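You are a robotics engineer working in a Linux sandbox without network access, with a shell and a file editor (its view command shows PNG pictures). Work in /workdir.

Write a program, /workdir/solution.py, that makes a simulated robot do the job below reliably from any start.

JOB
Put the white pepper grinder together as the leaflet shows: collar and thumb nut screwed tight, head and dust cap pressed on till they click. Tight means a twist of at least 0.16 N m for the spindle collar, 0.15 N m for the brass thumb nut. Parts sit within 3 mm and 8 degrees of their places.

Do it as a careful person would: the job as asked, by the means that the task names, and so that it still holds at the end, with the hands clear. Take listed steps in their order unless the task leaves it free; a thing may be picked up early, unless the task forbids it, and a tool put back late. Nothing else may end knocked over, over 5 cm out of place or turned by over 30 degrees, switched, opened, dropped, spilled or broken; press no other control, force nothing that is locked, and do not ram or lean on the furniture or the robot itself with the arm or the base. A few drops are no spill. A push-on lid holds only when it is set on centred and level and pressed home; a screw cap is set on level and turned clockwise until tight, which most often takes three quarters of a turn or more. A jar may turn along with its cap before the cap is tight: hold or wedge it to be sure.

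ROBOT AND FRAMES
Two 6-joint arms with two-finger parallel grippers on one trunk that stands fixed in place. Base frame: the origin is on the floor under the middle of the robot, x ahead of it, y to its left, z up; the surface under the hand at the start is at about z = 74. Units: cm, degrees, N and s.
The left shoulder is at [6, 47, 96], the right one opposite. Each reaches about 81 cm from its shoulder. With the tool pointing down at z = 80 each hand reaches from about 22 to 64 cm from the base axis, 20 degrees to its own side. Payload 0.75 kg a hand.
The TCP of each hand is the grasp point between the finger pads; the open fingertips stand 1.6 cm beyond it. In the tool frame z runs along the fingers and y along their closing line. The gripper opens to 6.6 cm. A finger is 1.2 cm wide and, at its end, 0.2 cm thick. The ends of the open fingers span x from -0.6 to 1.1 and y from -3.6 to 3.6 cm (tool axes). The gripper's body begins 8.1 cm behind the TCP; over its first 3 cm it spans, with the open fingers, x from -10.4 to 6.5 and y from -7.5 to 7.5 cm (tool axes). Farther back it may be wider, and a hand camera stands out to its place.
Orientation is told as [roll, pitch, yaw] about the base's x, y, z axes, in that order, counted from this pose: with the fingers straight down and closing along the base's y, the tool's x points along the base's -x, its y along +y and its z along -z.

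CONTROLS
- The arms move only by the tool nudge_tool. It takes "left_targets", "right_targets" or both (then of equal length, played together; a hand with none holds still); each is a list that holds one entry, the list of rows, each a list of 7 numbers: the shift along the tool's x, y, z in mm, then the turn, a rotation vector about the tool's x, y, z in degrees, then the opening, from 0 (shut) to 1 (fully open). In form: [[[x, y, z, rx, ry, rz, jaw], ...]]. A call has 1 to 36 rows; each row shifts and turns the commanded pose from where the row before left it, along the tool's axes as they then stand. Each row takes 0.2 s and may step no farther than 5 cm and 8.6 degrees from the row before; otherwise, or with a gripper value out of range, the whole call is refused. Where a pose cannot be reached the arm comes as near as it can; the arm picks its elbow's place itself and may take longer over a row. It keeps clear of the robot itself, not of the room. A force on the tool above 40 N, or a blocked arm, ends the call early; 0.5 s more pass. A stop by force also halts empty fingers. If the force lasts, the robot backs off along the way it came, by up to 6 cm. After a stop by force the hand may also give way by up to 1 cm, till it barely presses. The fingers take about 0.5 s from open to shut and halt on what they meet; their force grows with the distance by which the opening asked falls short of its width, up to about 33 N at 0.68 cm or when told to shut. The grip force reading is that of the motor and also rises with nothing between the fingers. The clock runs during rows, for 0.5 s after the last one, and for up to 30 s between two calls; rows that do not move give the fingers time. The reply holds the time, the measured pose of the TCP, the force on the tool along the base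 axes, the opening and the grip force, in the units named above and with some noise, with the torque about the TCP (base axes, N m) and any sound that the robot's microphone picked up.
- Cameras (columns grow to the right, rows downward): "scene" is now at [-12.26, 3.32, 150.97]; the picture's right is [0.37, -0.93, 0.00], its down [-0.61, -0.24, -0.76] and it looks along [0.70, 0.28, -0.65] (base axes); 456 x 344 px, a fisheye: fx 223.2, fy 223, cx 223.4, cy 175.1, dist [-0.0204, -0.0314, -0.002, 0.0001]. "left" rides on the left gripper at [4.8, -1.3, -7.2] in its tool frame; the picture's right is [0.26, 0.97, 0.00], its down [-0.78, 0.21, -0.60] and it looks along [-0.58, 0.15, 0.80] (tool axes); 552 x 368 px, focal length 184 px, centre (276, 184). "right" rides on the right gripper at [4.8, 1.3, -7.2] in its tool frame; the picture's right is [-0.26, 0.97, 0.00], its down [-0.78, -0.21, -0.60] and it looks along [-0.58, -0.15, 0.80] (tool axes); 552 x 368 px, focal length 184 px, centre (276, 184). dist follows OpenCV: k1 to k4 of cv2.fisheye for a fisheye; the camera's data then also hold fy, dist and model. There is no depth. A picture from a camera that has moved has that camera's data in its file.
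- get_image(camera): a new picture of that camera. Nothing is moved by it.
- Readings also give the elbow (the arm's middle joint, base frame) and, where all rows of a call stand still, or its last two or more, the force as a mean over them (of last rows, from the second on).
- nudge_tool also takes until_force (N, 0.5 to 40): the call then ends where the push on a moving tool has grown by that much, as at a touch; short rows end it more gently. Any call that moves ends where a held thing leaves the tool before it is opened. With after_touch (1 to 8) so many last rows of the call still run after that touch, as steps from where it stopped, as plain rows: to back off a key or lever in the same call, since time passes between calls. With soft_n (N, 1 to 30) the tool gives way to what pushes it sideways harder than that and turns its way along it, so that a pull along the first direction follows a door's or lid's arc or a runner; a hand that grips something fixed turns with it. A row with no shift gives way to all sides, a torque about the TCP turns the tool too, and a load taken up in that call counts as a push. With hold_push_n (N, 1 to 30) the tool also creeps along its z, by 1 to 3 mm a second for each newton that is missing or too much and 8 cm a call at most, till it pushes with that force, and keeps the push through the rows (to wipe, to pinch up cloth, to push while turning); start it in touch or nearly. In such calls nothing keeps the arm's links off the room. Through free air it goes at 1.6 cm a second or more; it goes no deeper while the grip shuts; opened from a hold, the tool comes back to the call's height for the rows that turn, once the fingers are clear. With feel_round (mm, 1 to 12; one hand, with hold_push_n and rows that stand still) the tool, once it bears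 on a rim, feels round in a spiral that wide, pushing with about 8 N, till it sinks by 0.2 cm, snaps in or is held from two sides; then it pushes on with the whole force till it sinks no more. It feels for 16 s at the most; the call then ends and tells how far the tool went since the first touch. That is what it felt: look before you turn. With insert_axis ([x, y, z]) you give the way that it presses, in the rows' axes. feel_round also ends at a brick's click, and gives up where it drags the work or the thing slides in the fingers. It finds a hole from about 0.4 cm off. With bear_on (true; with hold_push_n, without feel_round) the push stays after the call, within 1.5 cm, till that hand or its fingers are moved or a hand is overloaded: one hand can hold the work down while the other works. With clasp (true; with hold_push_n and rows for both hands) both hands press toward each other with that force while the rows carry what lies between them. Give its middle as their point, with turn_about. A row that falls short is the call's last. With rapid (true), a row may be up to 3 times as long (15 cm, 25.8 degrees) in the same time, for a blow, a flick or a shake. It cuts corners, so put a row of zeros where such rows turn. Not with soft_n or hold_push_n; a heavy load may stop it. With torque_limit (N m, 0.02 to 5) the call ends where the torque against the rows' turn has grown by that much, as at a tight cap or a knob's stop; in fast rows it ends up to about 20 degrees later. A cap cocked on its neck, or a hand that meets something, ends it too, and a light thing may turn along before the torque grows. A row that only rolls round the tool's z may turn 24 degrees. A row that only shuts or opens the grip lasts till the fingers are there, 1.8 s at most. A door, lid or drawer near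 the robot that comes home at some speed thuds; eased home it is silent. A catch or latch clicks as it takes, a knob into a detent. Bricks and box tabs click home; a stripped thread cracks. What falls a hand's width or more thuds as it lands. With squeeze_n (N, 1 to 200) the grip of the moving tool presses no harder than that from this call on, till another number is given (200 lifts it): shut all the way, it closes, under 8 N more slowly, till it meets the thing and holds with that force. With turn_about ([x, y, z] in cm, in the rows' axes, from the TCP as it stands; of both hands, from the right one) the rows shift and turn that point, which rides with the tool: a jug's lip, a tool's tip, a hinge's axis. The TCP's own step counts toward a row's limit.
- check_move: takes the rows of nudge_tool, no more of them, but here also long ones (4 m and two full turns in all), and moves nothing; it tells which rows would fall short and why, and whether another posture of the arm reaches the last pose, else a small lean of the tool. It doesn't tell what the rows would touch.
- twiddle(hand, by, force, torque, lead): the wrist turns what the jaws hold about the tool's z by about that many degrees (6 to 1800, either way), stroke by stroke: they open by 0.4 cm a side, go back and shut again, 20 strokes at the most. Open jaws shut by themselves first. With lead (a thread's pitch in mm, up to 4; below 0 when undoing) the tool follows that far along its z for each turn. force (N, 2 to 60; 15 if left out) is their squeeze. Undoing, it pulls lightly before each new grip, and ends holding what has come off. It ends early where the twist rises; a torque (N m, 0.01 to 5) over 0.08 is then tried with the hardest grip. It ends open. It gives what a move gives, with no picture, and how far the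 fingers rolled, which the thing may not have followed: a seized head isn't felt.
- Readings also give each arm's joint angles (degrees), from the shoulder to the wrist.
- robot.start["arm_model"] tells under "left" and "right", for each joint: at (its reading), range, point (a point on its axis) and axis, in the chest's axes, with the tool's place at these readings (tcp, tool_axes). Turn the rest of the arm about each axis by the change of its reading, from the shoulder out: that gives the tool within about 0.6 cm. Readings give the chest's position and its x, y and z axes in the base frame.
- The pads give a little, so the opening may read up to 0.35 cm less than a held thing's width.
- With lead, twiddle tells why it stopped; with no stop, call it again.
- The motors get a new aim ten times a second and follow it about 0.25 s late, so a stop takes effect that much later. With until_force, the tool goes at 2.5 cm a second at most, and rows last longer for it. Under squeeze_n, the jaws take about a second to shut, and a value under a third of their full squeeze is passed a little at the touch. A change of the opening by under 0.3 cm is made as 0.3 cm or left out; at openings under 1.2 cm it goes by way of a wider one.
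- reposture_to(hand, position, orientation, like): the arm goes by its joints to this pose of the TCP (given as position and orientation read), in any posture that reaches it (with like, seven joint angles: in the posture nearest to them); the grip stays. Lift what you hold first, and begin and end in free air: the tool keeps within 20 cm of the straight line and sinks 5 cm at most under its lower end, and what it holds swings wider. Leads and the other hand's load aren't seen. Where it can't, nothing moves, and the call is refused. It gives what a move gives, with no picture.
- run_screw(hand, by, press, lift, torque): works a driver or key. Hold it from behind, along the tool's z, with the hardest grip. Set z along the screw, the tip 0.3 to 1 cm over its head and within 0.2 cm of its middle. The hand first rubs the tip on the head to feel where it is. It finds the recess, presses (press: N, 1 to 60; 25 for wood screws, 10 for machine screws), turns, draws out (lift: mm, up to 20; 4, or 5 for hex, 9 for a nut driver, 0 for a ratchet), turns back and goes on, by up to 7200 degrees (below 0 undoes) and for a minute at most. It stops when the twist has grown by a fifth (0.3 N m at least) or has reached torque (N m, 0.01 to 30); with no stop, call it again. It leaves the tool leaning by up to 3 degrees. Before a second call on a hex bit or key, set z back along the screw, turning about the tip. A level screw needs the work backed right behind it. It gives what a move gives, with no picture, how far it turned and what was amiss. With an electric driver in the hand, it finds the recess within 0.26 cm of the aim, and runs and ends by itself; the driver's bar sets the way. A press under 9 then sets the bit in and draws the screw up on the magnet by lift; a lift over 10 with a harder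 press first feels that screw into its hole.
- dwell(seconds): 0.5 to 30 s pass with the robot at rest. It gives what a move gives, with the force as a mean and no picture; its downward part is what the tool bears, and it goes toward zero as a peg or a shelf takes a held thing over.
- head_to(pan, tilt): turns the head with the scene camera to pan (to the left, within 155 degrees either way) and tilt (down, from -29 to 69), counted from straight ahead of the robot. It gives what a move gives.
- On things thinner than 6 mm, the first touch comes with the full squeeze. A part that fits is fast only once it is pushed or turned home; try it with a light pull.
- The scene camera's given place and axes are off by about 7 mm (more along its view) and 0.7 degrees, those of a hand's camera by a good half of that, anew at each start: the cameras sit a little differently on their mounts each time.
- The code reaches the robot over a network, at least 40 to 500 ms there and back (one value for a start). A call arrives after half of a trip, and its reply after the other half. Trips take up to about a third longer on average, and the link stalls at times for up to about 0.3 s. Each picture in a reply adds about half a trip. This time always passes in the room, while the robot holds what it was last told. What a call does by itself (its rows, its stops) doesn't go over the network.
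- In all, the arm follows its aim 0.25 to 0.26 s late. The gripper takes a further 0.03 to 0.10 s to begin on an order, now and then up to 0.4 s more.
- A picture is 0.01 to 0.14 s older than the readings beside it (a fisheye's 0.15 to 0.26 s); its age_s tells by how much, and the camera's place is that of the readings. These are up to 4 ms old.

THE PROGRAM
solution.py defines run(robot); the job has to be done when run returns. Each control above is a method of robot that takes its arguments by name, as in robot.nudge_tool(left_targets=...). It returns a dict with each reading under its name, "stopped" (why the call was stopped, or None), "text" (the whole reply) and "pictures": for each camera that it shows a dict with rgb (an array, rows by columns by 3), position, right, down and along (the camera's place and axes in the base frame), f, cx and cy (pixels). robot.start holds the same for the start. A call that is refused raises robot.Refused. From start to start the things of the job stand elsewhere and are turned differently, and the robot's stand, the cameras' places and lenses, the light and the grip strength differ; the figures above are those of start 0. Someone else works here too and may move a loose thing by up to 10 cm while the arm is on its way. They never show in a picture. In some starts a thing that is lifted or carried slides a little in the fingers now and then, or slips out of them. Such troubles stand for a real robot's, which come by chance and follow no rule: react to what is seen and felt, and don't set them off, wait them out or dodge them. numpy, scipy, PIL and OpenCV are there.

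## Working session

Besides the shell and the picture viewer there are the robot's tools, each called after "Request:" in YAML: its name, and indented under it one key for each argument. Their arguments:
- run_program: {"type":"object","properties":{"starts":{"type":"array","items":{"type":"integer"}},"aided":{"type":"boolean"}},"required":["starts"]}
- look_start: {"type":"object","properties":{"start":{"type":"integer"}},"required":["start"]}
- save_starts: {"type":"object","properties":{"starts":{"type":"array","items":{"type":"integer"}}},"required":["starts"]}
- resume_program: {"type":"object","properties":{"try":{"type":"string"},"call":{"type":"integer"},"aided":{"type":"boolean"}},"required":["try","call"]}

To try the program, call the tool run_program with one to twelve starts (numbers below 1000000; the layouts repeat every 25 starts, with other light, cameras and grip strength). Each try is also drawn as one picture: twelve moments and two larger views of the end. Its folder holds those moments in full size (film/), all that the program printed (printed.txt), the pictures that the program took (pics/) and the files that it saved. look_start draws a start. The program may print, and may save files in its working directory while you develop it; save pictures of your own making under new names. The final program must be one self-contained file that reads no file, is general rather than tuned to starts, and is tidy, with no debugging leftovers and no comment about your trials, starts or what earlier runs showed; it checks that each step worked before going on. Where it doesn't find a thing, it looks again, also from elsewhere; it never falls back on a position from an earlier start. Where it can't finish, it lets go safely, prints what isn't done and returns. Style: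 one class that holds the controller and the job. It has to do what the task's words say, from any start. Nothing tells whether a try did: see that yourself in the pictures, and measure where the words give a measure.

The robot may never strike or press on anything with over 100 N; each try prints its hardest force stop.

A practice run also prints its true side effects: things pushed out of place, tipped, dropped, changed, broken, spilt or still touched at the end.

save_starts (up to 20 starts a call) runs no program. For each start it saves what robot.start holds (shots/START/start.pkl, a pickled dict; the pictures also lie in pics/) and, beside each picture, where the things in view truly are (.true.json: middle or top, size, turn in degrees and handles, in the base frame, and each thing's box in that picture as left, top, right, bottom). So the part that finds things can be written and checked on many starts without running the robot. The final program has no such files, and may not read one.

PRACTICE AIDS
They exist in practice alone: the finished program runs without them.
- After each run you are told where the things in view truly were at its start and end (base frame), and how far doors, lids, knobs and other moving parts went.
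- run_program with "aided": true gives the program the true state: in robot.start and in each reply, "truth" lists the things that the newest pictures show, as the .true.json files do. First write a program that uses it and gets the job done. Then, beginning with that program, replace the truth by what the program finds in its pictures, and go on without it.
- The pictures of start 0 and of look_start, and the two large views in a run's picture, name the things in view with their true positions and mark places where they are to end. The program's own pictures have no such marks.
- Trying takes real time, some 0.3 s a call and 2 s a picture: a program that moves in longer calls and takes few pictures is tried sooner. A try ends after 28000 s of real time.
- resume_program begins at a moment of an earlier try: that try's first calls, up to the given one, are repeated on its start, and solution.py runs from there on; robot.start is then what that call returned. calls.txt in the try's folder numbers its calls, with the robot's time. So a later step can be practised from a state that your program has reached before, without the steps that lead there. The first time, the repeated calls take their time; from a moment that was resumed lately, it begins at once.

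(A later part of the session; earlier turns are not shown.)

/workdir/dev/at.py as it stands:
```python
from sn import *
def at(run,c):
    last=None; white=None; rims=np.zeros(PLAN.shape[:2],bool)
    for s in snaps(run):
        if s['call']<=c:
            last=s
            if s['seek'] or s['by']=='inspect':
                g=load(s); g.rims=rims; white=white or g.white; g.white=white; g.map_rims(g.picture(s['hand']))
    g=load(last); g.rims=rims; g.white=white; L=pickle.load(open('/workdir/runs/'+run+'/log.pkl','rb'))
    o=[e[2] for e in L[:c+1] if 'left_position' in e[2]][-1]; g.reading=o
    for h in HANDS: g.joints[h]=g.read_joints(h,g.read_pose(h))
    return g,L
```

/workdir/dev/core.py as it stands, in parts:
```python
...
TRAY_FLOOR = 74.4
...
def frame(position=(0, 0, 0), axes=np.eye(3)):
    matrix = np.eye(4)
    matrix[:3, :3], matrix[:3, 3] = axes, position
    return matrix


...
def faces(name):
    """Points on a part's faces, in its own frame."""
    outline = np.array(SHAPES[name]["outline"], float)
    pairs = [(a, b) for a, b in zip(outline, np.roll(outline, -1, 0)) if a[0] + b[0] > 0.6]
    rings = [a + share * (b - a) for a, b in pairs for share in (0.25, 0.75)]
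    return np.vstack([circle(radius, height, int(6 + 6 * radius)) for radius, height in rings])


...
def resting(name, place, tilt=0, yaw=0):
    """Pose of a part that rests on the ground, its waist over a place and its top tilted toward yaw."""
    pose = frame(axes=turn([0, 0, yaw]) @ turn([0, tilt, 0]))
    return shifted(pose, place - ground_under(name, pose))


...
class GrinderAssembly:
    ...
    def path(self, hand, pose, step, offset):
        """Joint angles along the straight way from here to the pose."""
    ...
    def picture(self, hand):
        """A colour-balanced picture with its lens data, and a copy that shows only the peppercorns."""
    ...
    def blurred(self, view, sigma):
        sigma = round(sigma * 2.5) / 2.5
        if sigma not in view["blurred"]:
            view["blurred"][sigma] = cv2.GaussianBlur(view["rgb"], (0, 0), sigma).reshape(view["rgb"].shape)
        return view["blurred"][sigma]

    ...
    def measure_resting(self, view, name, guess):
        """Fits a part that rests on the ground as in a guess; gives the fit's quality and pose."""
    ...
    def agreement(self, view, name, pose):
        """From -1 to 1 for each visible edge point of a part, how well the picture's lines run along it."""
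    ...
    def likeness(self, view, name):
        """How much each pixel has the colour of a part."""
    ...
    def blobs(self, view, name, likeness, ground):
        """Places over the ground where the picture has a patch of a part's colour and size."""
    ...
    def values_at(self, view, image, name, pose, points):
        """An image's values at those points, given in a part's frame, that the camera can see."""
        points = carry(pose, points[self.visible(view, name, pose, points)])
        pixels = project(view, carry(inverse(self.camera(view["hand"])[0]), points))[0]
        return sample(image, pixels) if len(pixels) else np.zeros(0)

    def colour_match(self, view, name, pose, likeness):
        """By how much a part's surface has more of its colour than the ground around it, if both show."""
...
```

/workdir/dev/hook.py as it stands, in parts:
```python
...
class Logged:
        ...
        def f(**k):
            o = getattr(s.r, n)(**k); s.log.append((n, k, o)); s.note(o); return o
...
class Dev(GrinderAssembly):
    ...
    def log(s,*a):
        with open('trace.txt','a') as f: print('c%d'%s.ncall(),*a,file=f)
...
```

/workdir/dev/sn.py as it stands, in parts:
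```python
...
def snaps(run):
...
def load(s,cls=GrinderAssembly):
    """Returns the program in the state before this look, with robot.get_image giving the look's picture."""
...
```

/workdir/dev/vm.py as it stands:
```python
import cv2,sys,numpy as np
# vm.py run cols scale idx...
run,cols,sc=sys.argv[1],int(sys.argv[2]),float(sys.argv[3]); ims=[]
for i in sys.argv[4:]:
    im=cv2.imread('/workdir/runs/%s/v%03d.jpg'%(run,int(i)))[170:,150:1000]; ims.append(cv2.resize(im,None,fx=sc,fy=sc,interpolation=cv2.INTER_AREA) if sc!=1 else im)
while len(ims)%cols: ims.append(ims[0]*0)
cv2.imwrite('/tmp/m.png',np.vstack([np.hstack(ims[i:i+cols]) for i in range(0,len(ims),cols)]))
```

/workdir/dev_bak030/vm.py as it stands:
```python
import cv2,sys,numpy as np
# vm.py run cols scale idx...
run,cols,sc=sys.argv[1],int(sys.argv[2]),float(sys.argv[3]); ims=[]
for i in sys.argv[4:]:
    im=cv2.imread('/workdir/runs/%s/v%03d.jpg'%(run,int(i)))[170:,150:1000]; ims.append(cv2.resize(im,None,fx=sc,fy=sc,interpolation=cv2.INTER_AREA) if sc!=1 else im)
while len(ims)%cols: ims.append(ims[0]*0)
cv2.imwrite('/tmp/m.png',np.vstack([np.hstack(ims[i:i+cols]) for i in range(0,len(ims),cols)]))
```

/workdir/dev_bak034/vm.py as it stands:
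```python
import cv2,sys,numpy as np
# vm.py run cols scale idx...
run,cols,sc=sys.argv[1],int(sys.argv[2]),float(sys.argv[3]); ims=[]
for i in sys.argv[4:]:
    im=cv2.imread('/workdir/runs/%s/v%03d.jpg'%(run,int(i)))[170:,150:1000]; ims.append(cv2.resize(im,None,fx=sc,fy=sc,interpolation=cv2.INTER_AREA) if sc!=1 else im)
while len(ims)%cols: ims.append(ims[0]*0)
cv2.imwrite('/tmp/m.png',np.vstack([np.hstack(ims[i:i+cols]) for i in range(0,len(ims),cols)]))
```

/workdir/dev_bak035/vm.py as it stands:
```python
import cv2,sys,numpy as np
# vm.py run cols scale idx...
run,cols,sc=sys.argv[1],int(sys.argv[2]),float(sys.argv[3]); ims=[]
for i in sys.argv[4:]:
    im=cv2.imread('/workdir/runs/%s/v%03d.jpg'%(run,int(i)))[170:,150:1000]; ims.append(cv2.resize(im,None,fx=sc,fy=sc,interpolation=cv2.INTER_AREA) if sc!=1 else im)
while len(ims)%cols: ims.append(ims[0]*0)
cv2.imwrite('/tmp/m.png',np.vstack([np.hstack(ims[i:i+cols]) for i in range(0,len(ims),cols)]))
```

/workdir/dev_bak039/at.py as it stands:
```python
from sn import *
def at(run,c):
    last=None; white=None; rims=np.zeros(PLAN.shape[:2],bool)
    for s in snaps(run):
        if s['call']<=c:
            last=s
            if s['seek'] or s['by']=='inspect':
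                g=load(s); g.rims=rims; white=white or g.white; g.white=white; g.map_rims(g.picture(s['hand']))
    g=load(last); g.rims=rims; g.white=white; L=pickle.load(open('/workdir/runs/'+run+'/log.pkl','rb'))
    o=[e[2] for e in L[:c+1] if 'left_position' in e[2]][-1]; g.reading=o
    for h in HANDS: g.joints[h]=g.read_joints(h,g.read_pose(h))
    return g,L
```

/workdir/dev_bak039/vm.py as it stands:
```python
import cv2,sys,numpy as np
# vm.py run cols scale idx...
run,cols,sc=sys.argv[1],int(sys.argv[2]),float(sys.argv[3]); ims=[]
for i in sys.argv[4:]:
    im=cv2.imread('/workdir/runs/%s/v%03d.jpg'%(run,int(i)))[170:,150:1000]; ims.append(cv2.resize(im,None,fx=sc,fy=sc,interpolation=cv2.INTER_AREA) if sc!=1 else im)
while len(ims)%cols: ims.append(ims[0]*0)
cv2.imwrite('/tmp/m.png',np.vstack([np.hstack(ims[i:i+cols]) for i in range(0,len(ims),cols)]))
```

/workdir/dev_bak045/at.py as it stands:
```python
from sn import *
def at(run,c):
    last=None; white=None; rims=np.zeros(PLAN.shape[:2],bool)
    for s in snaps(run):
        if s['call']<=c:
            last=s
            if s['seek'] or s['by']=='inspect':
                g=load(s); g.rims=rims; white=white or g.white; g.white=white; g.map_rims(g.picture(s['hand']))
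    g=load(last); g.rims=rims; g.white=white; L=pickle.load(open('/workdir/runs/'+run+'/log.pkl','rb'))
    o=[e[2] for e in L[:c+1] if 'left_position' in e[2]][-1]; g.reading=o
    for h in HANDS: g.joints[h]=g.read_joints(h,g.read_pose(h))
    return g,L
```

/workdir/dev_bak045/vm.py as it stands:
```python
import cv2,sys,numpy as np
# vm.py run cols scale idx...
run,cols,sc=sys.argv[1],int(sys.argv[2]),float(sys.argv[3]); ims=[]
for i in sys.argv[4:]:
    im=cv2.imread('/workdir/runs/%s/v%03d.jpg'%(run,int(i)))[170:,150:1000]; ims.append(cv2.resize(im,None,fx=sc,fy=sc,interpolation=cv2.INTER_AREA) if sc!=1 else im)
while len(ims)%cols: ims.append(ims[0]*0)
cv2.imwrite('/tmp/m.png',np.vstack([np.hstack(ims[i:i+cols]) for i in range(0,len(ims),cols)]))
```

Request:
run_program:
  starts: [308,330,331,332,333,334,335,336,337,350,351,352]
  aided: true

```text
start 308: the program ran to its end; ended at 1874 s after 751 calls; force stops 0; side effects: none; picture: runs/046_start308/film.png
truly, at the start (base frame, cm): white pepper jar middle [57.3, -2.9, 78.8], turned -79.0 degrees; coil spring middle [52.7, 35.3, 74.9], turned 76.0 degrees; cone burr middle [60.5, 33.4, 75.2], turned 76.0 degrees; ring burr middle [58.5, 25.1, 75.5], turned 76.0 degrees; spindle collar middle [50.7, 27.1, 77.7], turned 76.0 degrees; grinder head middle [50.6, -17.0, 76.2], turned 93.0 degrees; brass thumb nut middle [55.0, -25.2, 75.1], turned 93.0 degrees; dust cap middle [59.1, -16.5, 75.9], turned 93.0 degrees; purple tray middle [54.8, -20.7, 74.7], turned -87.0 degrees
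truly, at the end (base frame, cm): white pepper jar middle [33.3, 0.9, 78.8], turned -60.0 degrees; spindle collar middle [33.3, 0.9, 85.7], turned 53.0 degrees; grinder head middle [33.3, 0.9, 86.1], turned 118.0 degrees; dust cap middle [33.3, 0.9, 88.5], turned 71.0 degrees; purple tray middle [54.8, -20.7, 74.7], turned -87.0 degrees; teal tray middle [55.6, 30.0, 74.7], turned -104.0 degrees; leaflet middle [81.7, 4.5, 87.3], turned -93.0 degrees
the nut has slipped out of the hand
  at c365
the nut has slipped out of the hand
  at c436
The grinder is assembled.
collar:0.33 head:snap27 nut:0.28 cap:snap20 grip 31.7

start 330: the program ran to its end; ended at 3889 s after 938 calls; force stops 0; side effects: none; picture: runs/046_start330/film.png
truly, at the start (base frame, cm): white pepper jar middle [48.8, 2.8, 78.8], turned 168.0 degrees; cone burr middle [60.2, 28.9, 75.2], turned 89.0 degrees; ring burr middle [60.1, 20.4, 75.5], turned 89.0 degrees; spindle collar middle [52.1, 20.5, 77.7], turned 89.0 degrees; grinder head middle [52.2, -23.0, 76.2], turned 103.0 degrees; brass thumb nut middle [57.9, -30.4, 75.1], turned 103.0 degrees; dust cap middle [60.4, -21.1, 75.9], turned 103.0 degrees; teal tray middle [56.1, 24.4, 74.7], turned -91.0 degrees; purple tray middle [56.9, -26.0, 74.7], turned -77.0 degrees
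truly, at the end (base frame, cm): white pepper jar middle [32.6, -0.7, 78.8], turned 152.0 degrees; grinder head middle [52.2, -23.0, 76.2], turned 103.0 degrees; brass thumb nut middle [57.9, -30.4, 75.1], turned 103.0 degrees; dust cap middle [60.4, -21.1, 75.9], turned 103.0 degrees; teal tray middle [56.1, 24.4, 74.7], turned -91.0 degrees; purple tray middle [56.9, -26.0, 74.7], turned -77.0 degrees; leaflet middle [80.2, -2.4, 87.3], turned -90.0 degrees
the collar is not on the grinder
  at c233
the collar is not on the grinder
  at c372
the collar is not on the grinder
  at c510
the collar is not on the grinder
  at c649
the collar is not on the grinder
  at c789
the collar is not on the grinder
  at c929
Not done: collar, spring, cone, ring, head, nut, cap
grip 33.4

start 331: the program ran to its end; ended at 1526 s after 617 calls; force stops 0; side effects: none; picture: runs/046_start331/film.png
truly, at the start (base frame, cm): white pepper jar middle [49.6, 8.9, 78.8], turned -19.0 degrees; coil spring middle [52.2, 36.1, 74.9], turned 85.0 degrees; cone burr middle [60.1, 35.5, 75.2], turned 85.0 degrees; ring burr middle [59.4, 27.0, 75.5], turned 85.0 degrees; spindle collar middle [51.5, 27.7, 77.7], turned 85.0 degrees; grinder head middle [51.8, -13.6, 76.2], turned 95.0 degrees; brass thumb nut middle [56.5, -21.7, 75.1], turned 95.0 degrees; dust cap middle [60.2, -12.8, 75.9], turned 95.0 degrees; purple tray middle [56.1, -17.2, 74.7], turned -85.0 degrees; teal tray middle [55.8, 31.3, 74.7], turned -95.0 degrees
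truly, at the end (base frame, cm): white pepper jar middle [33.3, -0.7, 78.8], turned -34.0 degrees; spindle collar middle [33.3, -0.7, 85.7], turned 50.0 degrees; grinder head middle [33.3, -0.7, 86.1], turned 120.0 degrees; dust cap middle [33.3, -0.7, 88.5], turned 122.0 degrees; purple tray middle [56.1, -17.2, 74.7], turned -85.0 degrees; teal tray middle [55.8, 31.3, 74.7], turned -95.0 degrees; leaflet middle [80.8, -1.5, 87.3], turned -93.0 degrees
The grinder is assembled.
collar:0.38 head:snap17 nut:0.31 cap:snap10 grip 33.8

start 332: the program ran to its end; ended at 1586 s after 676 calls; force stops 0; side effects: none; picture: runs/046_start332/film.png
truly, at the start (base frame, cm): white pepper jar middle [55.7, 3.5, 78.8], turned 169.0 degrees; cone burr middle [61.4, 27.6, 75.2], turned 76.0 degrees; ring burr middle [59.3, 19.3, 75.5], turned 76.0 degrees; spindle collar middle [51.5, 21.3, 77.7], turned 76.0 degrees; grinder head middle [50.3, -22.7, 76.2], turned 91.0 degrees; brass thumb nut middle [54.4, -31.2, 75.1], turned 91.0 degrees; dust cap middle [58.8, -22.6, 75.9], turned 91.0 degrees; purple tray middle [54.3, -26.7, 74.7], turned -89.0 degrees; teal tray middle [56.4, 24.2, 74.7], turned -104.0 degrees
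truly, at the end (base frame, cm): white pepper jar middle [33.5, -0.5, 78.8], turned 150.0 degrees; spindle collar middle [33.5, -0.5, 85.7], turned 25.0 degrees; grinder head middle [33.5, -0.5, 86.1], turned 116.0 degrees; dust cap middle [33.5, -0.4, 88.6], turned 126.0 degrees; purple tray middle [54.3, -26.7, 74.7], turned -89.0 degrees; teal tray middle [56.4, 24.2, 74.7], turned -104.0 degrees; leaflet middle [81.3, -6.0, 87.3], turned -88.0 degrees
The grinder is assembled.
collar:0.60 head:snap17 nut:0.27 cap:snap17 grip 33.8

start 333: the program ran to its end; ended at 1476 s after 637 calls; force stops 0; side effects: none; picture: runs/046_start333/film.png
truly, at the start (base frame, cm): white pepper jar middle [57.3, -2.9, 78.8], turned -79.0 degrees; coil spring middle [52.7, 35.3, 74.9], turned 76.0 degrees; cone burr middle [60.5, 33.4, 75.2], turned 76.0 degrees; ring burr middle [58.5, 25.1, 75.5], turned 76.0 degrees; spindle collar middle [50.7, 27.1, 77.7], turned 76.0 degrees; grinder head middle [50.6, -17.0, 76.2], turned 93.0 degrees; brass thumb nut middle [55.0, -25.2, 75.1], turned 93.0 degrees; dust cap middle [59.1, -16.5, 75.9], turned 93.0 degrees; purple tray middle [54.8, -20.7, 74.7], turned -87.0 degrees
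truly, at the end (base frame, cm): white pepper jar middle [33.6, 1.1, 78.8], turned -60.0 degrees; spindle collar middle [33.6, 1.1, 85.7], turned 25.0 degrees; grinder head middle [33.6, 1.1, 86.2], turned 119.0 degrees; dust cap middle [33.5, 1.0, 88.7], turned 123.0 degrees; purple tray middle [54.8, -20.7, 74.7], turned -87.0 degrees; teal tray middle [55.5, 30.0, 74.7], turned -104.0 degrees; leaflet middle [81.7, 4.5, 87.3], turned -93.0 degrees
the collar has slipped out of the hand
  at c66
The grinder is assembled.
collar:0.35 head:snap16 nut:0.33 cap:snap7 grip 27.7

start 334: the program ran to its end; ended at 1257 s after 588 calls; force stops 0; side effects: none; picture: runs/046_start334/film.png
truly, at the start (base frame, cm): white pepper jar middle [57.1, -0.7, 78.8], turned -96.0 degrees; cone burr middle [62.0, 36.8, 75.2], turned 65.0 degrees; ring burr middle [58.3, 29.1, 75.5], turned 65.0 degrees; spindle collar middle [51.1, 32.6, 77.7], turned 65.0 degrees; grinder head middle [52.0, -12.9, 76.2], turned 92.0 degrees; brass thumb nut middle [56.4, -21.2, 75.1], turned 92.0 degrees; dust cap middle [60.5, -12.5, 75.9], turned 92.0 degrees; purple tray middle [56.2, -16.7, 74.7], turned -88.0 degrees
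truly, at the end (base frame, cm): white pepper jar middle [33.9, 1.1, 78.8], turned -77.0 degrees; spindle collar middle [33.9, 1.1, 85.7], turned 52.0 degrees; grinder head middle [33.9, 1.1, 86.1], turned 116.0 degrees; dust cap middle [33.9, 1.1, 88.5], turned 121.0 degrees; purple tray middle [56.2, -16.7, 74.7], turned -88.0 degrees; teal tray middle [56.5, 34.5, 74.7], turned -116.0 degrees; leaflet middle [81.9, 6.2, 87.3], turned -88.0 degrees
The grinder is assembled.
collar:0.34 head:snap21 nut:0.31 cap:snap20 grip 33.7

start 335: the program ran to its end; ended at 1330 s after 589 calls; force stops 0; side effects: none; picture: runs/046_start335/film.png
truly, at the start (base frame, cm): white pepper jar middle [61.0, 8.2, 78.8], turned 67.0 degrees; coil spring middle [52.7, 36.4, 74.9], turned 82.0 degrees; cone burr middle [60.6, 35.3, 75.2], turned 82.0 degrees; ring burr middle [59.4, 26.9, 75.5], turned 82.0 degrees; spindle collar middle [51.5, 28.0, 77.7], turned 82.0 degrees; grinder head middle [52.3, -9.6, 76.2], turned 73.0 degrees; brass thumb nut middle [53.7, -18.9, 75.1], turned 73.0 degrees; dust cap middle [60.5, -12.1, 75.9], turned 73.0 degrees; purple tray middle [55.0, -14.6, 74.7], turned -107.0 degrees; teal tray middle [56.0, 31.4, 74.7], turned -98.0 degrees
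truly, at the end (base frame, cm): white pepper jar middle [32.9, -1.2, 78.8], turned 38.0 degrees; spindle collar middle [32.9, -1.2, 85.7], turned 42.0 degrees; grinder head middle [32.9, -1.2, 86.1], turned 108.0 degrees; dust cap middle [32.9, -1.2, 88.5], turned 100.0 degrees; purple tray middle [55.0, -14.6, 74.7], turned -107.0 degrees; teal tray middle [56.0, 31.4, 74.7], turned -98.0 degrees; leaflet middle [81.3, 7.9, 87.3], turned -88.0 degrees
The grinder is assembled.
collar:0.35 head:snap21 nut:0.29 cap:snap18 grip 28.9

start 336: the program ran to its end; ended at 1445 s after 563 calls; force stops 0; side effects: none; picture: runs/046_start336/film.png
truly, at the start (base frame, cm): white pepper jar middle [58.5, 12.7, 78.8], turned 124.0 degrees; cone burr middle [62.4, 35.9, 75.2], turned 68.0 degrees; ring burr middle [59.3, 28.0, 75.5], turned 68.0 degrees; spindle collar middle [51.8, 30.9, 77.7], turned 68.0 degrees; grinder head middle [52.0, -13.4, 76.2], turned 96.0 degrees; brass thumb nut middle [56.9, -21.4, 75.1], turned 96.0 degrees; dust cap middle [60.5, -12.5, 75.9], turned 96.0 degrees; teal tray middle [57.0, 33.2, 74.7], turned -112.0 degrees; purple tray middle [56.4, -17.0, 74.7], turned -84.0 degrees
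truly, at the end (base frame, cm): white pepper jar middle [33.4, -0.8, 78.8], turned 92.0 degrees; spindle collar middle [33.4, -0.8, 85.7], turned 37.0 degrees; grinder head middle [33.4, -0.8, 86.1], turned 116.0 degrees; dust cap middle [33.4, -0.8, 88.5], turned 124.0 degrees; purple tray middle [56.4, -17.0, 74.7], turned -84.0 degrees; teal tray middle [57.0, 33.2, 74.7], turned -112.0 degrees; leaflet middle [82.3, 9.7, 87.3], turned -90.0 degrees
The grinder is assembled.
collar:0.27 head:snap18 nut:0.29 cap:snap17 grip 31.7

start 337: the program ran to its end; ended at 1308 s after 562 calls; force stops 0; side effects: none; picture: runs/046_start337/film.png
truly, at the start (base frame, cm): white pepper jar middle [62.0, 6.7, 78.8], turned 139.0 degrees; cone burr middle [59.8, 28.7, 75.2], turned 88.0 degrees; ring burr middle [59.5, 20.2, 75.5], turned 88.0 degrees; spindle collar middle [51.5, 20.4, 77.7], turned 88.0 degrees; grinder head middle [51.6, -23.2, 76.2], turned 91.0 degrees; brass thumb nut middle [55.8, -31.6, 75.1], turned 91.0 degrees; dust cap middle [60.1, -23.0, 75.9], turned 91.0 degrees
truly, at the end (base frame, cm): white pepper jar middle [33.2, -1.6, 78.8], turned 116.0 degrees; spindle collar middle [33.2, -1.6, 85.7], turned 62.0 degrees; grinder head middle [33.2, -1.6, 86.1], turned 125.0 degrees; dust cap middle [33.2, -1.5, 88.6], turned 126.0 degrees; teal tray middle [55.7, 24.3, 74.7], turned -92.0 degrees; purple tray middle [55.7, -27.1, 74.7], turned -89.0 degrees; leaflet middle [81.3, -6.8, 87.3], turned -89.0 degrees
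The grinder is assembled.
collar:0.19 collar:0.68 head:snap15 nut:0.30 cap:snap9 grip 33.8

start 350: the program ran to its end; ended at 1449 s after 632 calls; force stops 0; side effects: none; picture: runs/046_start350/film.png
truly, at the start (base frame, cm): white pepper jar middle [47.6, -5.7, 78.8], turned 24.0 degrees; cone burr middle [61.8, 24.7, 75.2], turned 74.0 degrees; ring burr middle [59.4, 16.5, 75.5], turned 74.0 degrees; spindle collar middle [51.7, 18.7, 77.7], turned 74.0 degrees; grinder head middle [54.3, -23.6, 76.2], turned 105.0 degrees; brass thumb nut middle [60.3, -30.8, 75.1], turned 105.0 degrees; dust cap middle [62.5, -21.4, 75.9], turned 105.0 degrees; teal tray middle [56.7, 21.5, 74.7], turned -106.0 degrees
truly, at the end (base frame, cm): white pepper jar middle [33.6, 0.4, 78.8], turned 45.0 degrees; spindle collar middle [33.6, 0.4, 85.7], turned 48.0 degrees; grinder head middle [33.6, 0.4, 86.1], turned 139.0 degrees; dust cap middle [33.6, 0.4, 88.5], turned 140.0 degrees; teal tray middle [56.7, 21.5, 74.7], turned -106.0 degrees; purple tray middle [59.2, -26.4, 74.7], turned -75.0 degrees
The grinder is assembled.
collar:0.29 head:snap27 nut:0.33 cap:snap11 grip 33.8

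start 351: the program ran to its end; ended at 1353 s after 606 calls; force stops 0; side effects: none; picture: runs/046_start351/film.png
truly, at the start (base frame, cm): white pepper jar middle [52.8, 5.4, 78.8], turned -92.0 degrees; coil spring middle [52.2, 25.5, 74.9], turned 89.0 degrees; cone burr middle [60.2, 25.3, 75.2], turned 89.0 degrees; ring burr middle [60.0, 16.8, 75.5], turned 89.0 degrees; spindle collar middle [52.0, 17.0, 77.7], turned 89.0 degrees; grinder head middle [51.6, -21.2, 76.2], turned 89.0 degrees; brass thumb nut middle [55.4, -29.8, 75.1], turned 89.0 degrees; dust cap middle [60.1, -21.4, 75.9], turned 89.0 degrees; purple tray middle [55.5, -25.3, 74.7], turned -91.0 degrees; teal tray middle [56.1, 20.9, 74.7], turned -91.0 degrees
truly, at the end (base frame, cm): white pepper jar middle [33.4, -0.7, 78.8], turned -113.0 degrees; spindle collar middle [33.4, -0.7, 85.7], turned 39.0 degrees; grinder head middle [33.4, -0.7, 86.1], turned 116.0 degrees; dust cap middle [33.4, -0.8, 88.6], turned 122.0 degrees; teal tray middle [56.1, 20.9, 74.7], turned -91.0 degrees; purple tray middle [55.5, -25.3, 74.7], turned -91.0 degrees
The grinder is assembled.
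collar:0.28 head:snap12 nut:0.28 cap:snap16 grip 33.8

start 352: the program ran to its end; ended at 1379 s after 657 calls; force stops 0; side effects: none; picture: runs/046_start352/film.png
truly, at the start (base frame, cm): white pepper jar middle [53.7, 13.4, 78.8], turned 86.0 degrees; cone burr middle [63.2, 36.7, 75.2], turned 62.0 degrees; ring burr middle [59.3, 29.2, 75.5], turned 62.0 degrees; spindle collar middle [52.2, 32.9, 77.7], turned 62.0 degrees; grinder head middle [51.8, -10.0, 76.2], turned 81.0 degrees; brass thumb nut middle [54.4, -19.1, 75.1], turned 81.0 degrees; dust cap middle [60.2, -11.4, 75.9], turned 81.0 degrees; purple tray middle [55.1, -14.6, 74.7], turned -99.0 degrees; teal tray middle [57.6, 34.6, 74.7], turned -118.0 degrees
truly, at the end (base frame, cm): white pepper jar middle [33.4, 0.2, 78.8], turned 62.0 degrees; spindle collar middle [33.4, 0.2, 85.7], turned -9.0 degrees; grinder head middle [33.4, 0.2, 86.1], turned 103.0 degrees; dust cap middle [33.4, 0.2, 88.5], turned 107.0 degrees; purple tray middle [55.1, -14.6, 74.7], turned -99.0 degrees; teal tray middle [57.6, 34.6, 74.7], turned -118.0 degrees; leaflet middle [83.0, 8.5, 87.3], turned -90.0 degrees
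The grinder is assembled.
collar:0.19 collar:0.30 head:snap18 nut:0.33 cap:snap21 grip 33.7
```

```bash
cd /workdir; awk -F'[c ]' '{n=$2+0} n>=44 && n<=125' runs/046_start330/trace.txt | cut -c1-230 | head -70
```

```text
c45 spot collar 0.00 False (array([52.1, 20.5, 74.4]), 0)
c45 look left v12 
c48 spot collar 0.00 False (array([52.1, 20.5, 74.4]), 0)
c48 look right v13 
c51 spot collar 0.00 False (array([52.1, 20.5, 74.4]), 0)
c51 look left v14 
c54 spot collar 0.03 [ 59.39 -23.82  74.4 ] (array([52.1, 20.5, 74.4]), 0)
c54 look right v15 
c57 spot collar 0.00 False (array([52.1, 20.5, 74.4]), 0)
c57 look left v16 cone 0.73/1/0.72
c60 spot collar 0.04 [ 71.05 -24.14  74.  ] (array([52.1, 20.5, 74.4]), 0)
c60 look right v17 nut 0.68/0/0.63
c63 spot collar 0.00 False (array([52.1, 20.5, 74.4]), 0)
c63 look left v18 
c66 spot collar 0.00 False (array([52.1, 20.5, 74.4]), 0)
c66 look right v19 
c66 === FIT jar
c66 grip ('left', 'jar') [-45.34  45.     6.6 ]
c67 grip ('left', 'jar') [-45.34  45.     6.6 ]
c70 look left v20 !cap 0.00/24/0.00 ring 0.75/1/0.80 jar 0.37/4/0.00
c70 grip ('left', 'jar') [-45.28  45.     6.6 ]
c72 look left v21 jar 0.34/1/0.00
c74 look left v22 jar 0.28/1/0.00
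c76 look left v23 jar 0.33/1/0.00
c77 take left jar True 4.88 32.5 [49.37  3.33 74.  ] (array([48.8,  2.8, 74. ]), 0)
c82 look left v24 jar 0.28/1/0.00
c91 look left v25 jar 0.29/3/0.00
c93 look left v26 jar 0.37/2/0.00
c96 === DONE jar (array([0., 0., 0.]), 0, 'jar', array([32.6, -0.7, 74. ]), 0)
c96 === FIT collar
c98 spot collar 0.00 False (array([52.1, 20.5, 74.4]), 0)
c98 look left v27 !cap 0.30/1/0.52 cone 0.80/0/0.62 ring 0.73/0/0.73 spring 0.40/1/0.27
c101 spot collar 0.05 [ 76.14 -23.23  74.  ] (array([52.1, 20.5, 74.4]), 0)
c101 look right v28 head 0.62/0/0.70 nut 0.78/0/0.71
c104 spot collar 0.00 False (array([52.1, 20.5, 74.4]), 0)
c104 look left v29 !cap 0.22/16/0.52 ring 0.82/0/0.80 cone 0.85/0/0.72
c107 spot collar 0.01 [ 59.6  -20.14  74.4 ] (array([52.1, 20.5, 74.4]), 0)
c107 look right v30 head 0.67/1/0.66 nut 0.74/0/0.68
c110 spot collar 0.00 False (array([52.1, 20.5, 74.4]), 0)
c110 look left v31 cone 0.79/0/0.73 !cap 0.26/2/0.36 ring 0.80/1/0.77 spring 0.36/0/0.36
c113 spot collar 0.07 [ 74.86 -23.05  74.  ] (array([52.1, 20.5, 74.4]), 0)
c113 look right v32 nut 0.66/0/0.62 head 0.67/1/0.72
c116 spot collar 0.00 False (array([52.1, 20.5, 74.4]), 0)
c116 look left v33 cap 0.49/0/0.54 spring 0.48/0/0.18
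c119 spot collar 0.00 False (array([52.1, 20.5, 74.4]), 0)
c119 look right v34 head 0.56/0/0.69 jar 0.66/2/0.00
c122 spot collar 0.00 False (array([52.1, 20.5, 74.4]), 0)
c122 look left v35 jar 0.54/2/0.00
c125 spot collar 0.00 False (array([52.1, 20.5, 74.4]), 0)
c125 look right v36 jar 0.57/1/0.00
```

```bash
cd /workdir; grep -E "sits|push|DONE|tighten|EVENT" runs/046_start333/trace.txt | cut -c1-200 | tail -22; for r in runs/04[2346]_start*; do python - $r <<'E'
import pickle,sys
L=pickle.load(open(sys.argv[1]+'/log.pkl','rb')); T={}
for n,k,o in L:
    for t in o.get('truth') or []: T[t['name']]=t
print(sys.argv[1][5:],*[(T[n]['foot_top_z'],T[n]['tilt']) for n in('spindle collar','grinder head','brass thumb nut','dust cap')])
E
done
```

```text
c224 === DONE collar (array([0. , 0. , 8.3]), 0, 'jar', array([33.6,  1.2, 74. ]), 0)
c265 sits spring True (11.35, 11.35) [-0.02  0.06 11.19] tilt 1 (array([ 0. ,  0. , 11.4]), 0, 'jar', array([33.6,  1.2, 74. ]), 0)
c266 === DONE spring (array([ 0. ,  0. , 11.4]), 0, 'jar', array([33.6,  1.2, 74. ]), 0)
c301 sits cone True (12.45, 12.45) [ 0.04  0.01 12.61] tilt 1 (array([ 0. ,  0. , 12.4]), 0, 'jar', array([33.6,  1.2, 74. ]), 0)
c302 === DONE cone (array([ 0. ,  0. , 12.4]), 0, 'jar', array([33.6,  1.2, 74. ]), 0)
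c341 sits ring True (11.15, 11.15) [ 0.08  0.01 11.23] tilt 0 (array([ 0. ,  0.1, 11.1]), 0, 'jar', array([33.6,  1.2, 74. ]), 0)
c342 === DONE ring (array([ 0. ,  0.1, 11.1]), 0, 'jar', array([33.6,  1.2, 74. ]), 0)
c401 sits head True (10.28, 10.8) [ 0.02 -0.02 11.05] tilt 0 (array([ 0. , -0.1, 10.9]), 2, 'jar', array([33.6,  1.3, 74. ]), 0)
c409 EVENT nudge_tool ['right_targets'] ['heard: snap'] [-0.4, 0.5, -0.7] [5.2, 10.8, 15.8]
c411 push head True [[-11.5, -20.5, -3.5], [1.3, 3.3, 5.1], [10.8, 16.7, -0.1], [-0.6, -1.3, -6.3], [-3.7, -4.2, 7.4], [-0.5, 2.5, 12.7], [5.2, 10.8, 15.8], [-7.6, -11.9, -3.4], [0.6, -1.1, -5.5]]
c413 sits head True (10.28, 10.28) [ 0.01 -0.01 10.38] tilt 2 (array([ 0. , -0.1, 10.3]), 2, 'jar', array([33.6,  1.3, 74. ]), 0)
c414 === DONE head (array([ 0. , -0.1, 10.3]), 2, 'jar', array([33.6,  1.3, 74. ]), 0)
c447 sits nut True (13.98, 14.58) [ 0.03 -0.   14.68] tilt 1 (array([ 0. ,  0. , 14.6]), 0, 'jar', array([33.7,  1.3, 74. ]), 0)
c553 EVENT nudge_tool ['right_targets'] ['stopped in row 23 (right hand): the torque grew by the amount asked; the commanded pose is now the measured one'] [1.1, -1.4, 1.0] [1.4, 3.8, 2.8]
c563 tighten nut idle 0.06 peak 0.33 [(0.16, -0.08, 2.17), (0.2, -0.06, 2.17), (0.23, -0.07, 2.17), (0.22, -0.07, 2.17), (0.27, -0.07, 2.17), (0.29, -0.14, 2.17), (0.28, -0.27, 2.17), (0.33, -0.2, 2.1
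c572 sits nut True (13.98, 13.98) [ 0.07  0.   14.07] tilt 1 (array([ 0.,  0., 14.]), 0, 'jar', array([33.6,  1.1, 74. ]), 0)
c573 === DONE nut (array([ 0.,  0., 14.]), 0, 'jar', array([33.6,  1.1, 74. ]), 0)
c622 sits cap True (12.88, 13.1) [-0.02 -0.04 13.13] tilt 1 (array([-0.1, -0.1, 13.1]), 2, 'jar', array([33.6,  1.1, 74. ]), 0)
c627 EVENT nudge_tool ['right_targets'] ['heard: snap'] [0.3, 0.8, 0.6] [-5.1, -9.6, -0.1]
c631 push cap True [[-11.7, -19.6, -3.5], [10.1, 18.2, 2.5], [11.9, 22.3, 2.6], [-5.1, -9.6, -0.1], [-4.1, -7.6, 1.6], [-4.9, -8.7, 7.1], [-3.3, -5.3, -2.1], [-1.6, -2.8, -5.9]]
c633 sits cap True (12.88, 12.88) [ 0.02 -0.05 13.12] tilt 1 (array([-0.1, -0.1, 13.1]), 1, 'jar', array([33.6,  1.1, 74. ]), 0)
c634 === DONE cap (array([-0.1, -0.1, 13.1]), 1, 'jar', array([33.6,  1.1, 74. ]), 0)
042_start280 ([82.3, 89.0], 0) ([84.3, 87.9], 0) ([88.0, 89.5], 0) ([87.0, 90.1], 0)
042_start282 ([82.3, 89.0], 0) ([84.3, 87.9], 0) ([88.0, 89.5], 0) ([87.0, 90.1], 0)
042_start283 ([82.3, 89.0], 0) ([84.3, 87.9], 0) ([88.0, 89.5], 0) ([87.0, 90.1], 0)
042_start284 ([82.3, 89.0], 0) ([84.3, 87.9], 0) ([88.0, 89.5], 0) ([87.0, 90.1], 0)
042_start285 ([82.3, 89.0], 0) ([84.3, 87.9], 0) ([88.0, 89.5], 0) ([87.0, 90.1], 0)
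042_start286 ([82.3, 89.0], 0) ([84.3, 87.9], 0) ([88.0, 89.5], 0) ([87.1, 90.2], 0)
042_start287 ([82.3, 89.0], 0) ([84.3, 87.9], 0) ([88.0, 89.5], 0) ([87.0, 90.1], 0)
042_start300 ([82.3, 89.0], 0) ([84.3, 87.9], 0) ([88.0, 89.5], 0) ([87.0, 90.1], 0)
042_start301 ([82.3, 89.0], 0) ([84.3, 87.9], 0) ([88.0, 89.5], 0) ([87.0, 90.1], 0)
042_start302 ([82.3, 89.0], 0) ([84.7, 89.1], 7) ([74.4, 75.9], 0) ([74.4, 77.5], 0)
042_start303 ([82.3, 89.0], 0) ([84.3, 87.9], 0) ([88.0, 89.5], 0) ([87.0, 90.1], 0)
042_start304 ([82.3, 89.0], 0) ([84.3, 87.9], 0) ([88.0, 89.5], 0) ([87.0, 90.1], 0)
043_start302 ([82.3, 89.0], 0) ([84.3, 87.9], 0) ([88.0, 89.5], 0) ([87.0, 90.1], 0)
044_start305 ([82.4, 89.1], 0) ([84.3, 88.0], 0) ([88.0, 89.5], 0) ([87.0, 90.1], 0)
044_start306 ([82.3, 89.0], 0) ([84.3, 87.9], 0) ([88.0, 89.5], 0) ([87.1, 90.2], 0)
044_start307 ([82.3, 89.0], 0) ([84.3, 87.9], 0) ([88.0, 89.5], 0) ([87.0, 90.1], 0)
044_start308 ([74.0, 80.7], 0) ([74.4, 78.0], 0) ([74.4, 75.9], 0) ([74.4, 77.5], 0)
044_start309 ([82.3, 89.0], 0) ([84.3, 87.9], 0) ([88.0, 89.5], 0) ([87.0, 90.1], 0)
044_start310 ([82.3, 89.0], 0) ([84.3, 87.9], 0) ([88.0, 89.5], 0) ([87.0, 90.1], 0)
046_start308 ([82.3, 89.0], 0) ([84.3, 87.9], 0) ([88.0, 89.5], 0) ([87.0, 90.1], 0)
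046_start330 ([74.4, 81.1], 0) ([74.4, 78.0], 0) ([74.4, 75.9], 0) ([74.4, 77.5], 0)
046_start331 ([82.3, 89.0], 0) ([84.3, 87.9], 0) ([88.0, 89.5], 0) ([87.0, 90.1], 0)
046_start332 ([82.3, 89.0], 0) ([84.3, 87.9], 0) ([88.0, 89.5], 0) ([87.1, 90.2], 0)
046_start333 ([82.3, 89.0], 0) ([84.3, 88.1], 1) ([88.0, 89.5], 0) ([87.1, 90.3], 1)
046_start334 ([82.3, 89.0], 0) ([84.3, 87.9], 0) ([88.0, 89.5], 0) ([87.0, 90.1], 0)
046_start335 ([82.3, 89.0], 0) ([84.3, 87.9], 0) ([88.0, 89.5], 0) ([87.0, 90.1], 0)
046_start336 ([82.3, 89.0], 0) ([84.3, 87.9], 0) ([88.0, 89.5], 0) ([87.0, 90.1], 0)
046_start337 ([82.3, 89.0], 0) ([84.3, 87.9], 0) ([88.0, 89.5], 0) ([87.1, 90.2], 0)
046_start350 ([82.3, 89.0], 0) ([84.3, 87.9], 0) ([88.0, 89.5], 0) ([87.0, 90.1], 0)
046_start351 ([82.3, 89.0], 0) ([84.3, 87.9], 0) ([88.0, 89.5], 0) ([87.1, 90.2], 0)
046_start352 ([82.3, 89.0], 0) ([84.3, 87.9], 0) ([88.0, 89.5], 0) ([87.0, 90.1], 0)
```

```bash
cd /workdir; cat > /tmp/t5.py <<'E'
import pickle,glob,sys,os
rows=[]
for r in sorted(glob.glob('/workdir/runs/0*_start*')):
    if not os.path.exists(r+'/log.pkl') or 'cap' not in open(r+'/printed.txt').read(): continue
    b=r.split('/')[-1]
    if b[:3] in('035','036','037','038','040','041','045'): continue
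    try: L=pickle.load(open(r+'/log.pkl','rb'))
    except Exception: continue
    sn=[i for i,(n,k,o) in enumerate(L) if 'heard: snap' in o.get('text','')]
    if not sn: continue
    i=sn[-1]; seq=[]
    for j in range(i-3,min(len(L),i+6)):
        n,k,o=L[j]; t=[t for t in o.get('truth') or [] if t['name']=='dust cap']
        if t and 'right_force' in o and t[0]['centre'][2]>85: seq.append('%s%.1f(%.0f)'%('*' if j==i else '',t[0]['centre'][2],max(o['right_force'][2],o['left_force'][2])))
    if seq: print(b,*seq)
E
python /tmp/t5.py > /tmp/o.txt; head -14 /tmp/o.txt; echo ...; tail -22 /tmp/o.txt; python dev/vm.py 046_start330 2 0.8 0 2 4 27
```

```text
024_start1 88.6(12) *88.5(16) 88.5(1) 88.5(2) 88.5(-2)
027_start53 90.2(5) 88.7(7) 88.6(11) *88.6(15) 88.6(2) 88.5(2) 88.5(2)
028_start100 90.4(5) 88.7(6) 88.6(8) *88.5(16) 88.6(2) 88.5(2) 88.5(2)
028_start104 90.1(4) 88.6(9) *88.5(9) 88.5(0) 88.5(1) 88.5(-2)
029_start102 88.6(2) 88.6(2) *88.5(10) 88.5(2) 88.5(1) 88.5(1)
030_start108 88.6(2) 88.6(3) 88.6(2) *88.5(13) 88.5(2) 88.5(3) 88.5(2)
030_start109 88.6(-3) 88.6(-2) 88.6(-2) *88.5(18) 88.5(-1) 88.5(-1) 88.5(-1)
030_start110 88.6(3) 88.6(2) 88.6(14) *88.5(19) 88.5(7) 88.5(1) 88.5(0)
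030_start125 88.6(1) 88.6(2) 88.6(14) *88.5(21) 88.5(2) 88.5(1) 88.5(0)
030_start126 88.6(-2) 88.6(3) *88.5(16) 88.5(1) 88.5(-2) 88.5(0)
030_start127 88.6(5) 88.6(4) 88.6(10) *88.5(20) 88.5(4) 88.5(3) 88.5(3)
030_start128 88.6(2) 88.6(1) *88.6(1) 88.6(1) 88.6(4) 88.6(6) 88.6(1) 88.6(1)
030_start132 88.6(2) 88.6(4) 88.6(12) *88.5(12) 88.5(1) 88.5(1) 88.5(0)
030_start137 88.6(2) 88.6(1) 88.6(11) *88.5(16) 88.5(1) 88.5(1) 88.5(1)
...
042_start287 88.6(2) 88.6(-0) *88.5(18) 88.5(-1) 88.5(-1) 88.5(0)
042_start300 88.6(2) 88.6(2) 88.6(8) *88.5(11) 88.5(2) 88.5(1) 88.5(1)
042_start301 88.6(4) 88.6(1) *88.5(14) 88.5(2) 88.5(1) 88.5(1)
042_start303 88.7(3) 88.7(1) 88.6(12) *88.5(15) 88.5(2) 88.5(2) 88.5(1)
042_start304 88.6(1) 88.6(1) 88.6(2) *88.5(16) 88.5(6) 88.5(0) 88.5(0)
043_start302 88.6(3) 88.6(-1) *88.5(15) 88.5(1) 88.5(-2) 88.5(-0)
044_start305 88.6(-4) 88.6(2) 88.6(0) *88.5(15) 88.5(-2) 88.5(-2) 88.5(-0)
044_start306 88.6(2) 88.6(-4) *88.6(2) 88.6(-3) 88.6(18) 88.6(-0) 88.6(-2)
044_start307 88.6(-2) 88.6(-4) 88.6(8) *88.5(9) 88.5(-3) 88.5(-3) 88.5(-1)
044_start309 88.6(-2) 88.6(1) *88.5(17) 88.5(-1) 88.5(-2) 88.5(-0)
044_start310 88.6(1) 88.6(-0) 88.6(12) *88.5(21) 88.5(-2) 88.5(-2) 88.5(0)
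046_start308 88.6(2) 88.6(8) *88.5(20) 88.5(2) 88.5(1) 88.5(0)
046_start331 88.6(1) 88.6(4) 88.6(8) *88.5(10) 88.5(0) 88.5(-0) 88.5(1)
046_start332 88.6(1) 88.6(9) *88.6(2) 88.6(17) 88.6(7) 88.6(0)
046_start333 88.7(2) 88.7(3) *88.7(1) 88.7(2) 88.7(7) 88.7(0) 88.7(1)
046_start334 88.6(3) 88.6(0) 88.6(13) *88.5(20) 88.5(2) 88.5(0) 88.5(2)
046_start335 88.6(2) 88.6(2) 88.6(7) *88.5(18) 88.5(1) 88.5(1) 88.5(1)
046_start336 88.6(1) 88.6(1) *88.5(17) 88.5(0) 88.5(0) 88.5(1)
046_start337 88.6(5) 88.6(1) *88.6(1) 88.6(2) 88.6(9) 88.6(2) 88.6(1)
046_start350 88.6(1) 88.6(4) 88.6(11) *88.5(11) 88.5(3) 88.5(1) 88.5(0)
046_start351 88.6(-0) 88.6(4) *88.6(2) 88.6(-0) 88.6(16) 88.6(0) 88.6(1)
046_start352 88.6(-0) 88.6(4) 88.6(14) *88.5(21) 88.5(2) 88.5(0) 88.5(-1)
```

View /tmp/m.png

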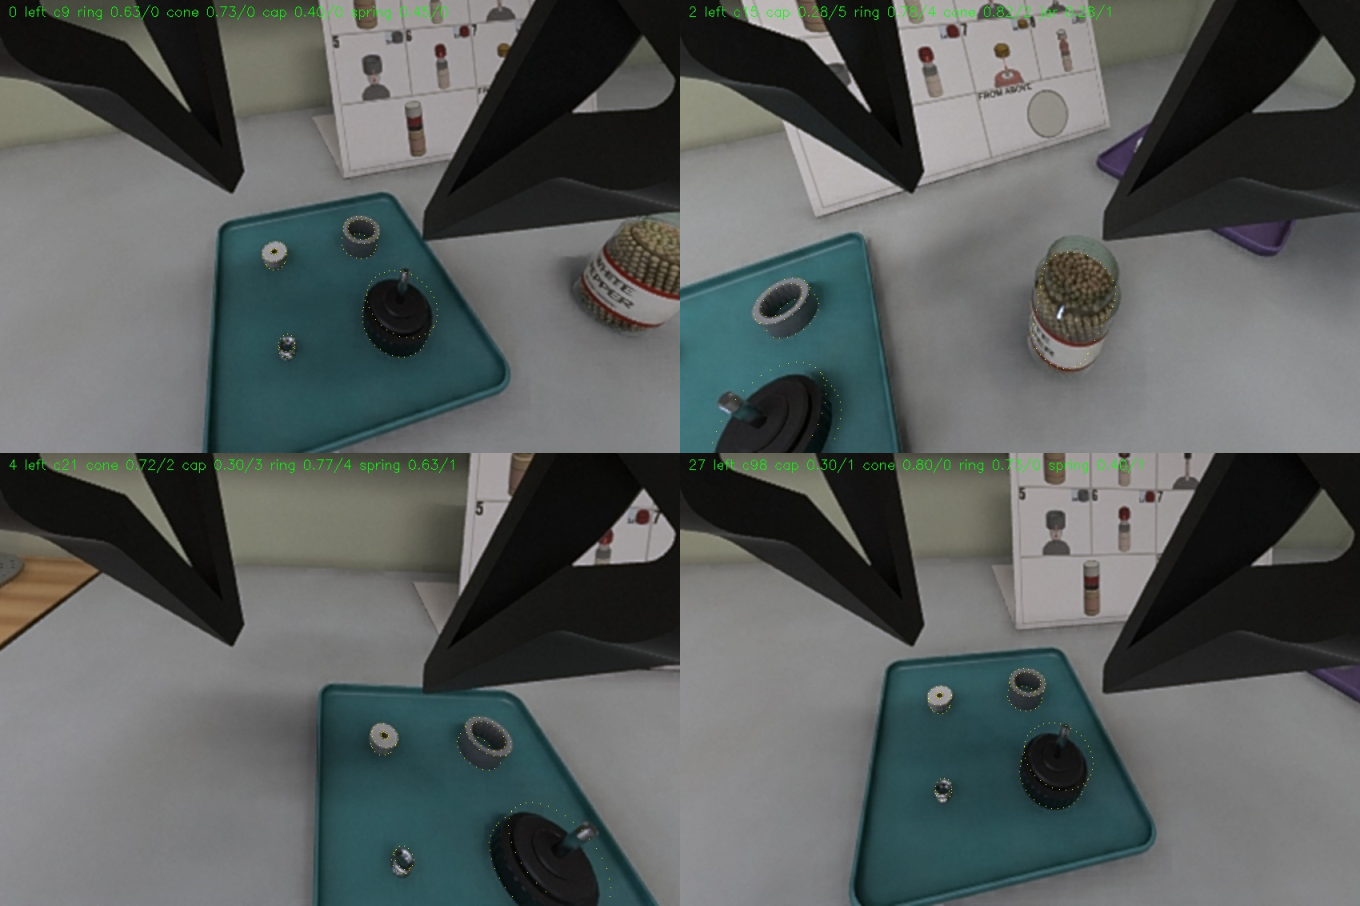

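```bash
cd /workdir; head -22 runs/046_start330/trace.txt | cut -c1-150; cat > /tmp/t6.py <<'E'
from at import *
for s in snaps('046_start330'):
    if s['v']==0:
        g=load(s); v=g.picture('left'); print('white',g.white)
        P=frame([52.1,20.5,74.4])
        for n in ('collar','cap'):
            lk=g.likeness(v,n); print(n,'blobs',g.blobs(v,n,lk,TRAY_FLOOR)[:3])
            for p in g.blobs(v,n,lk,TRAY_FLOOR)[:2]:
                q,pose=g.measure_resting(v,n,resting(n,[*p[:2],74.4])); print('  ',q,g.colour_match(v,n,pose,lk),g.agreement(v,n,pose).mean(),pose[:3,3])
        print(np.percentile(g.values_at(v,g.blurred(v,.8),'collar',P,faces('collar')),[10,50,90],axis=0))
        cv2.imwrite('/tmp/m.png',np.hstack([np.clip(v['rgb'][...,::-1]*1.5,0,255),np.dstack([g.likeness(v,'collar')*255]*3)])[::-1,::-1])
        break
E
PYTHONPATH=$PYTHONPATH:/workdir/dev python /tmp/t6.py
```

```text
c9 spot head 0.00 False (array([ 52.2, -23. ,  74.4]), 0)
c9 spot nut 0.00 False (array([ 57.9, -30.4,  74.4]), 0)
c9 spot collar 0.20 [51.72 19.31 74.4 ] (array([52.1, 20.5, 74.4]), 0)
c9 spot jar 0.15 [50.5  -2.61 74.  ] (array([48.8,  2.8, 74. ]), 0)
c9 spot ring 0.50 [59.65 19.85 74.4 ] (array([60.1, 20.4, 74.4]), 0)
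c9 spot cone 0.48 [59.32 28.89 74.4 ] (array([60.2, 28.9, 74.4]), 0)
c9 spot cap 0.27 [52.01 20.17 74.4 ] (array([ 60.4, -21.1,  74.4]), 0)
c9 spot spring 0.35 [51.94 28.83 74.4 ] (array([52.2, 29. , 74.4]), 0)
c9 look left v0 ring 0.63/0/0.00 cone 0.73/0/0.00 cap 0.40/0/0.00 spring 0.45/0/0.00
c12 spot head 0.51 [ 51.87 -23.45  74.4 ] (array([ 52.2, -23. ,  74.4]), 0)
c12 spot nut 0.42 [ 57.27 -30.89  74.4 ] (array([ 57.9, -30.4,  74.4]), 0)
c12 spot collar 0.03 [51.33 -0.92 74.  ] (array([52.1, 20.5, 74.4]), 0)
c12 spot jar 0.34 [50.29  2.82 74.  ] (array([48.8,  2.8, 74. ]), 0)
c12 look right v1 head 0.55/1/0.00 nut 0.73/0/0.00 jar 0.47/0/0.00
c15 SHIFT left jar 1.1 1
c15 spot collar 0.00 False (array([52.1, 20.5, 74.4]), 0)
c15 look left v2 !cap 0.28/5/0.61 ring 0.78/4/0.80 cone 0.82/2/0.71 jar 0.28/1/0.00
c18 spot collar 0.00 [ 59.29 -20.63  74.4 ] (array([52.1, 20.5, 74.4]), 0)
c18 look right v3 head 0.59/4/0.72 jar 0.42/0/0.00
c21 spot collar 0.00 False (array([52.1, 20.5, 74.4]), 0)
c21 look left v4 cone 0.72/2/0.73 !cap 0.30/3/0.38 ring 0.77/4/0.79 spring 0.63/1/0.42
c24 spot collar 0.06 [ 75.04 -23.32  74.  ] (array([52.1, 20.5, 74.4]), 0)
white {'left': array([151.72, 142.97, 123.58], dtype=float32), 'right': array([162.4 , 148.05, 127.09], dtype=float32)}
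collar blobs [[51.6 19.2 75.9]
 [59.7 19.8 75.9]]
   0.3055017104982468 0.6686158180236816 0.45371948415960023 [51.72 19.31 74.4 ]
   0.19767208932312938 0.26422756910324097 0.32852430448013314 [59.08 20.11 74.4 ]
cap blobs [[51.6 19.2 76.2]
 [68.4 10.2 76.2]
 [51.6  0.  76.2]]
   0.4426479697926908 0.7161709666252136 0.5081459304248808 [51.75 19.15 74.4 ]
   0.21097519517586594 0.11577734927169413 -0.08141549054267544 [67.46  9.25 74.4 ]
[[14.97 16.28 16.64]
 [21.31 21.36 22.25]
 [35.52 63.83 67.99]][ WARN:0@2.518] global loadsave.cpp:1063 imwrite_ Unsupported depth image for selected encoder is fallbacked to CV_8U.
```

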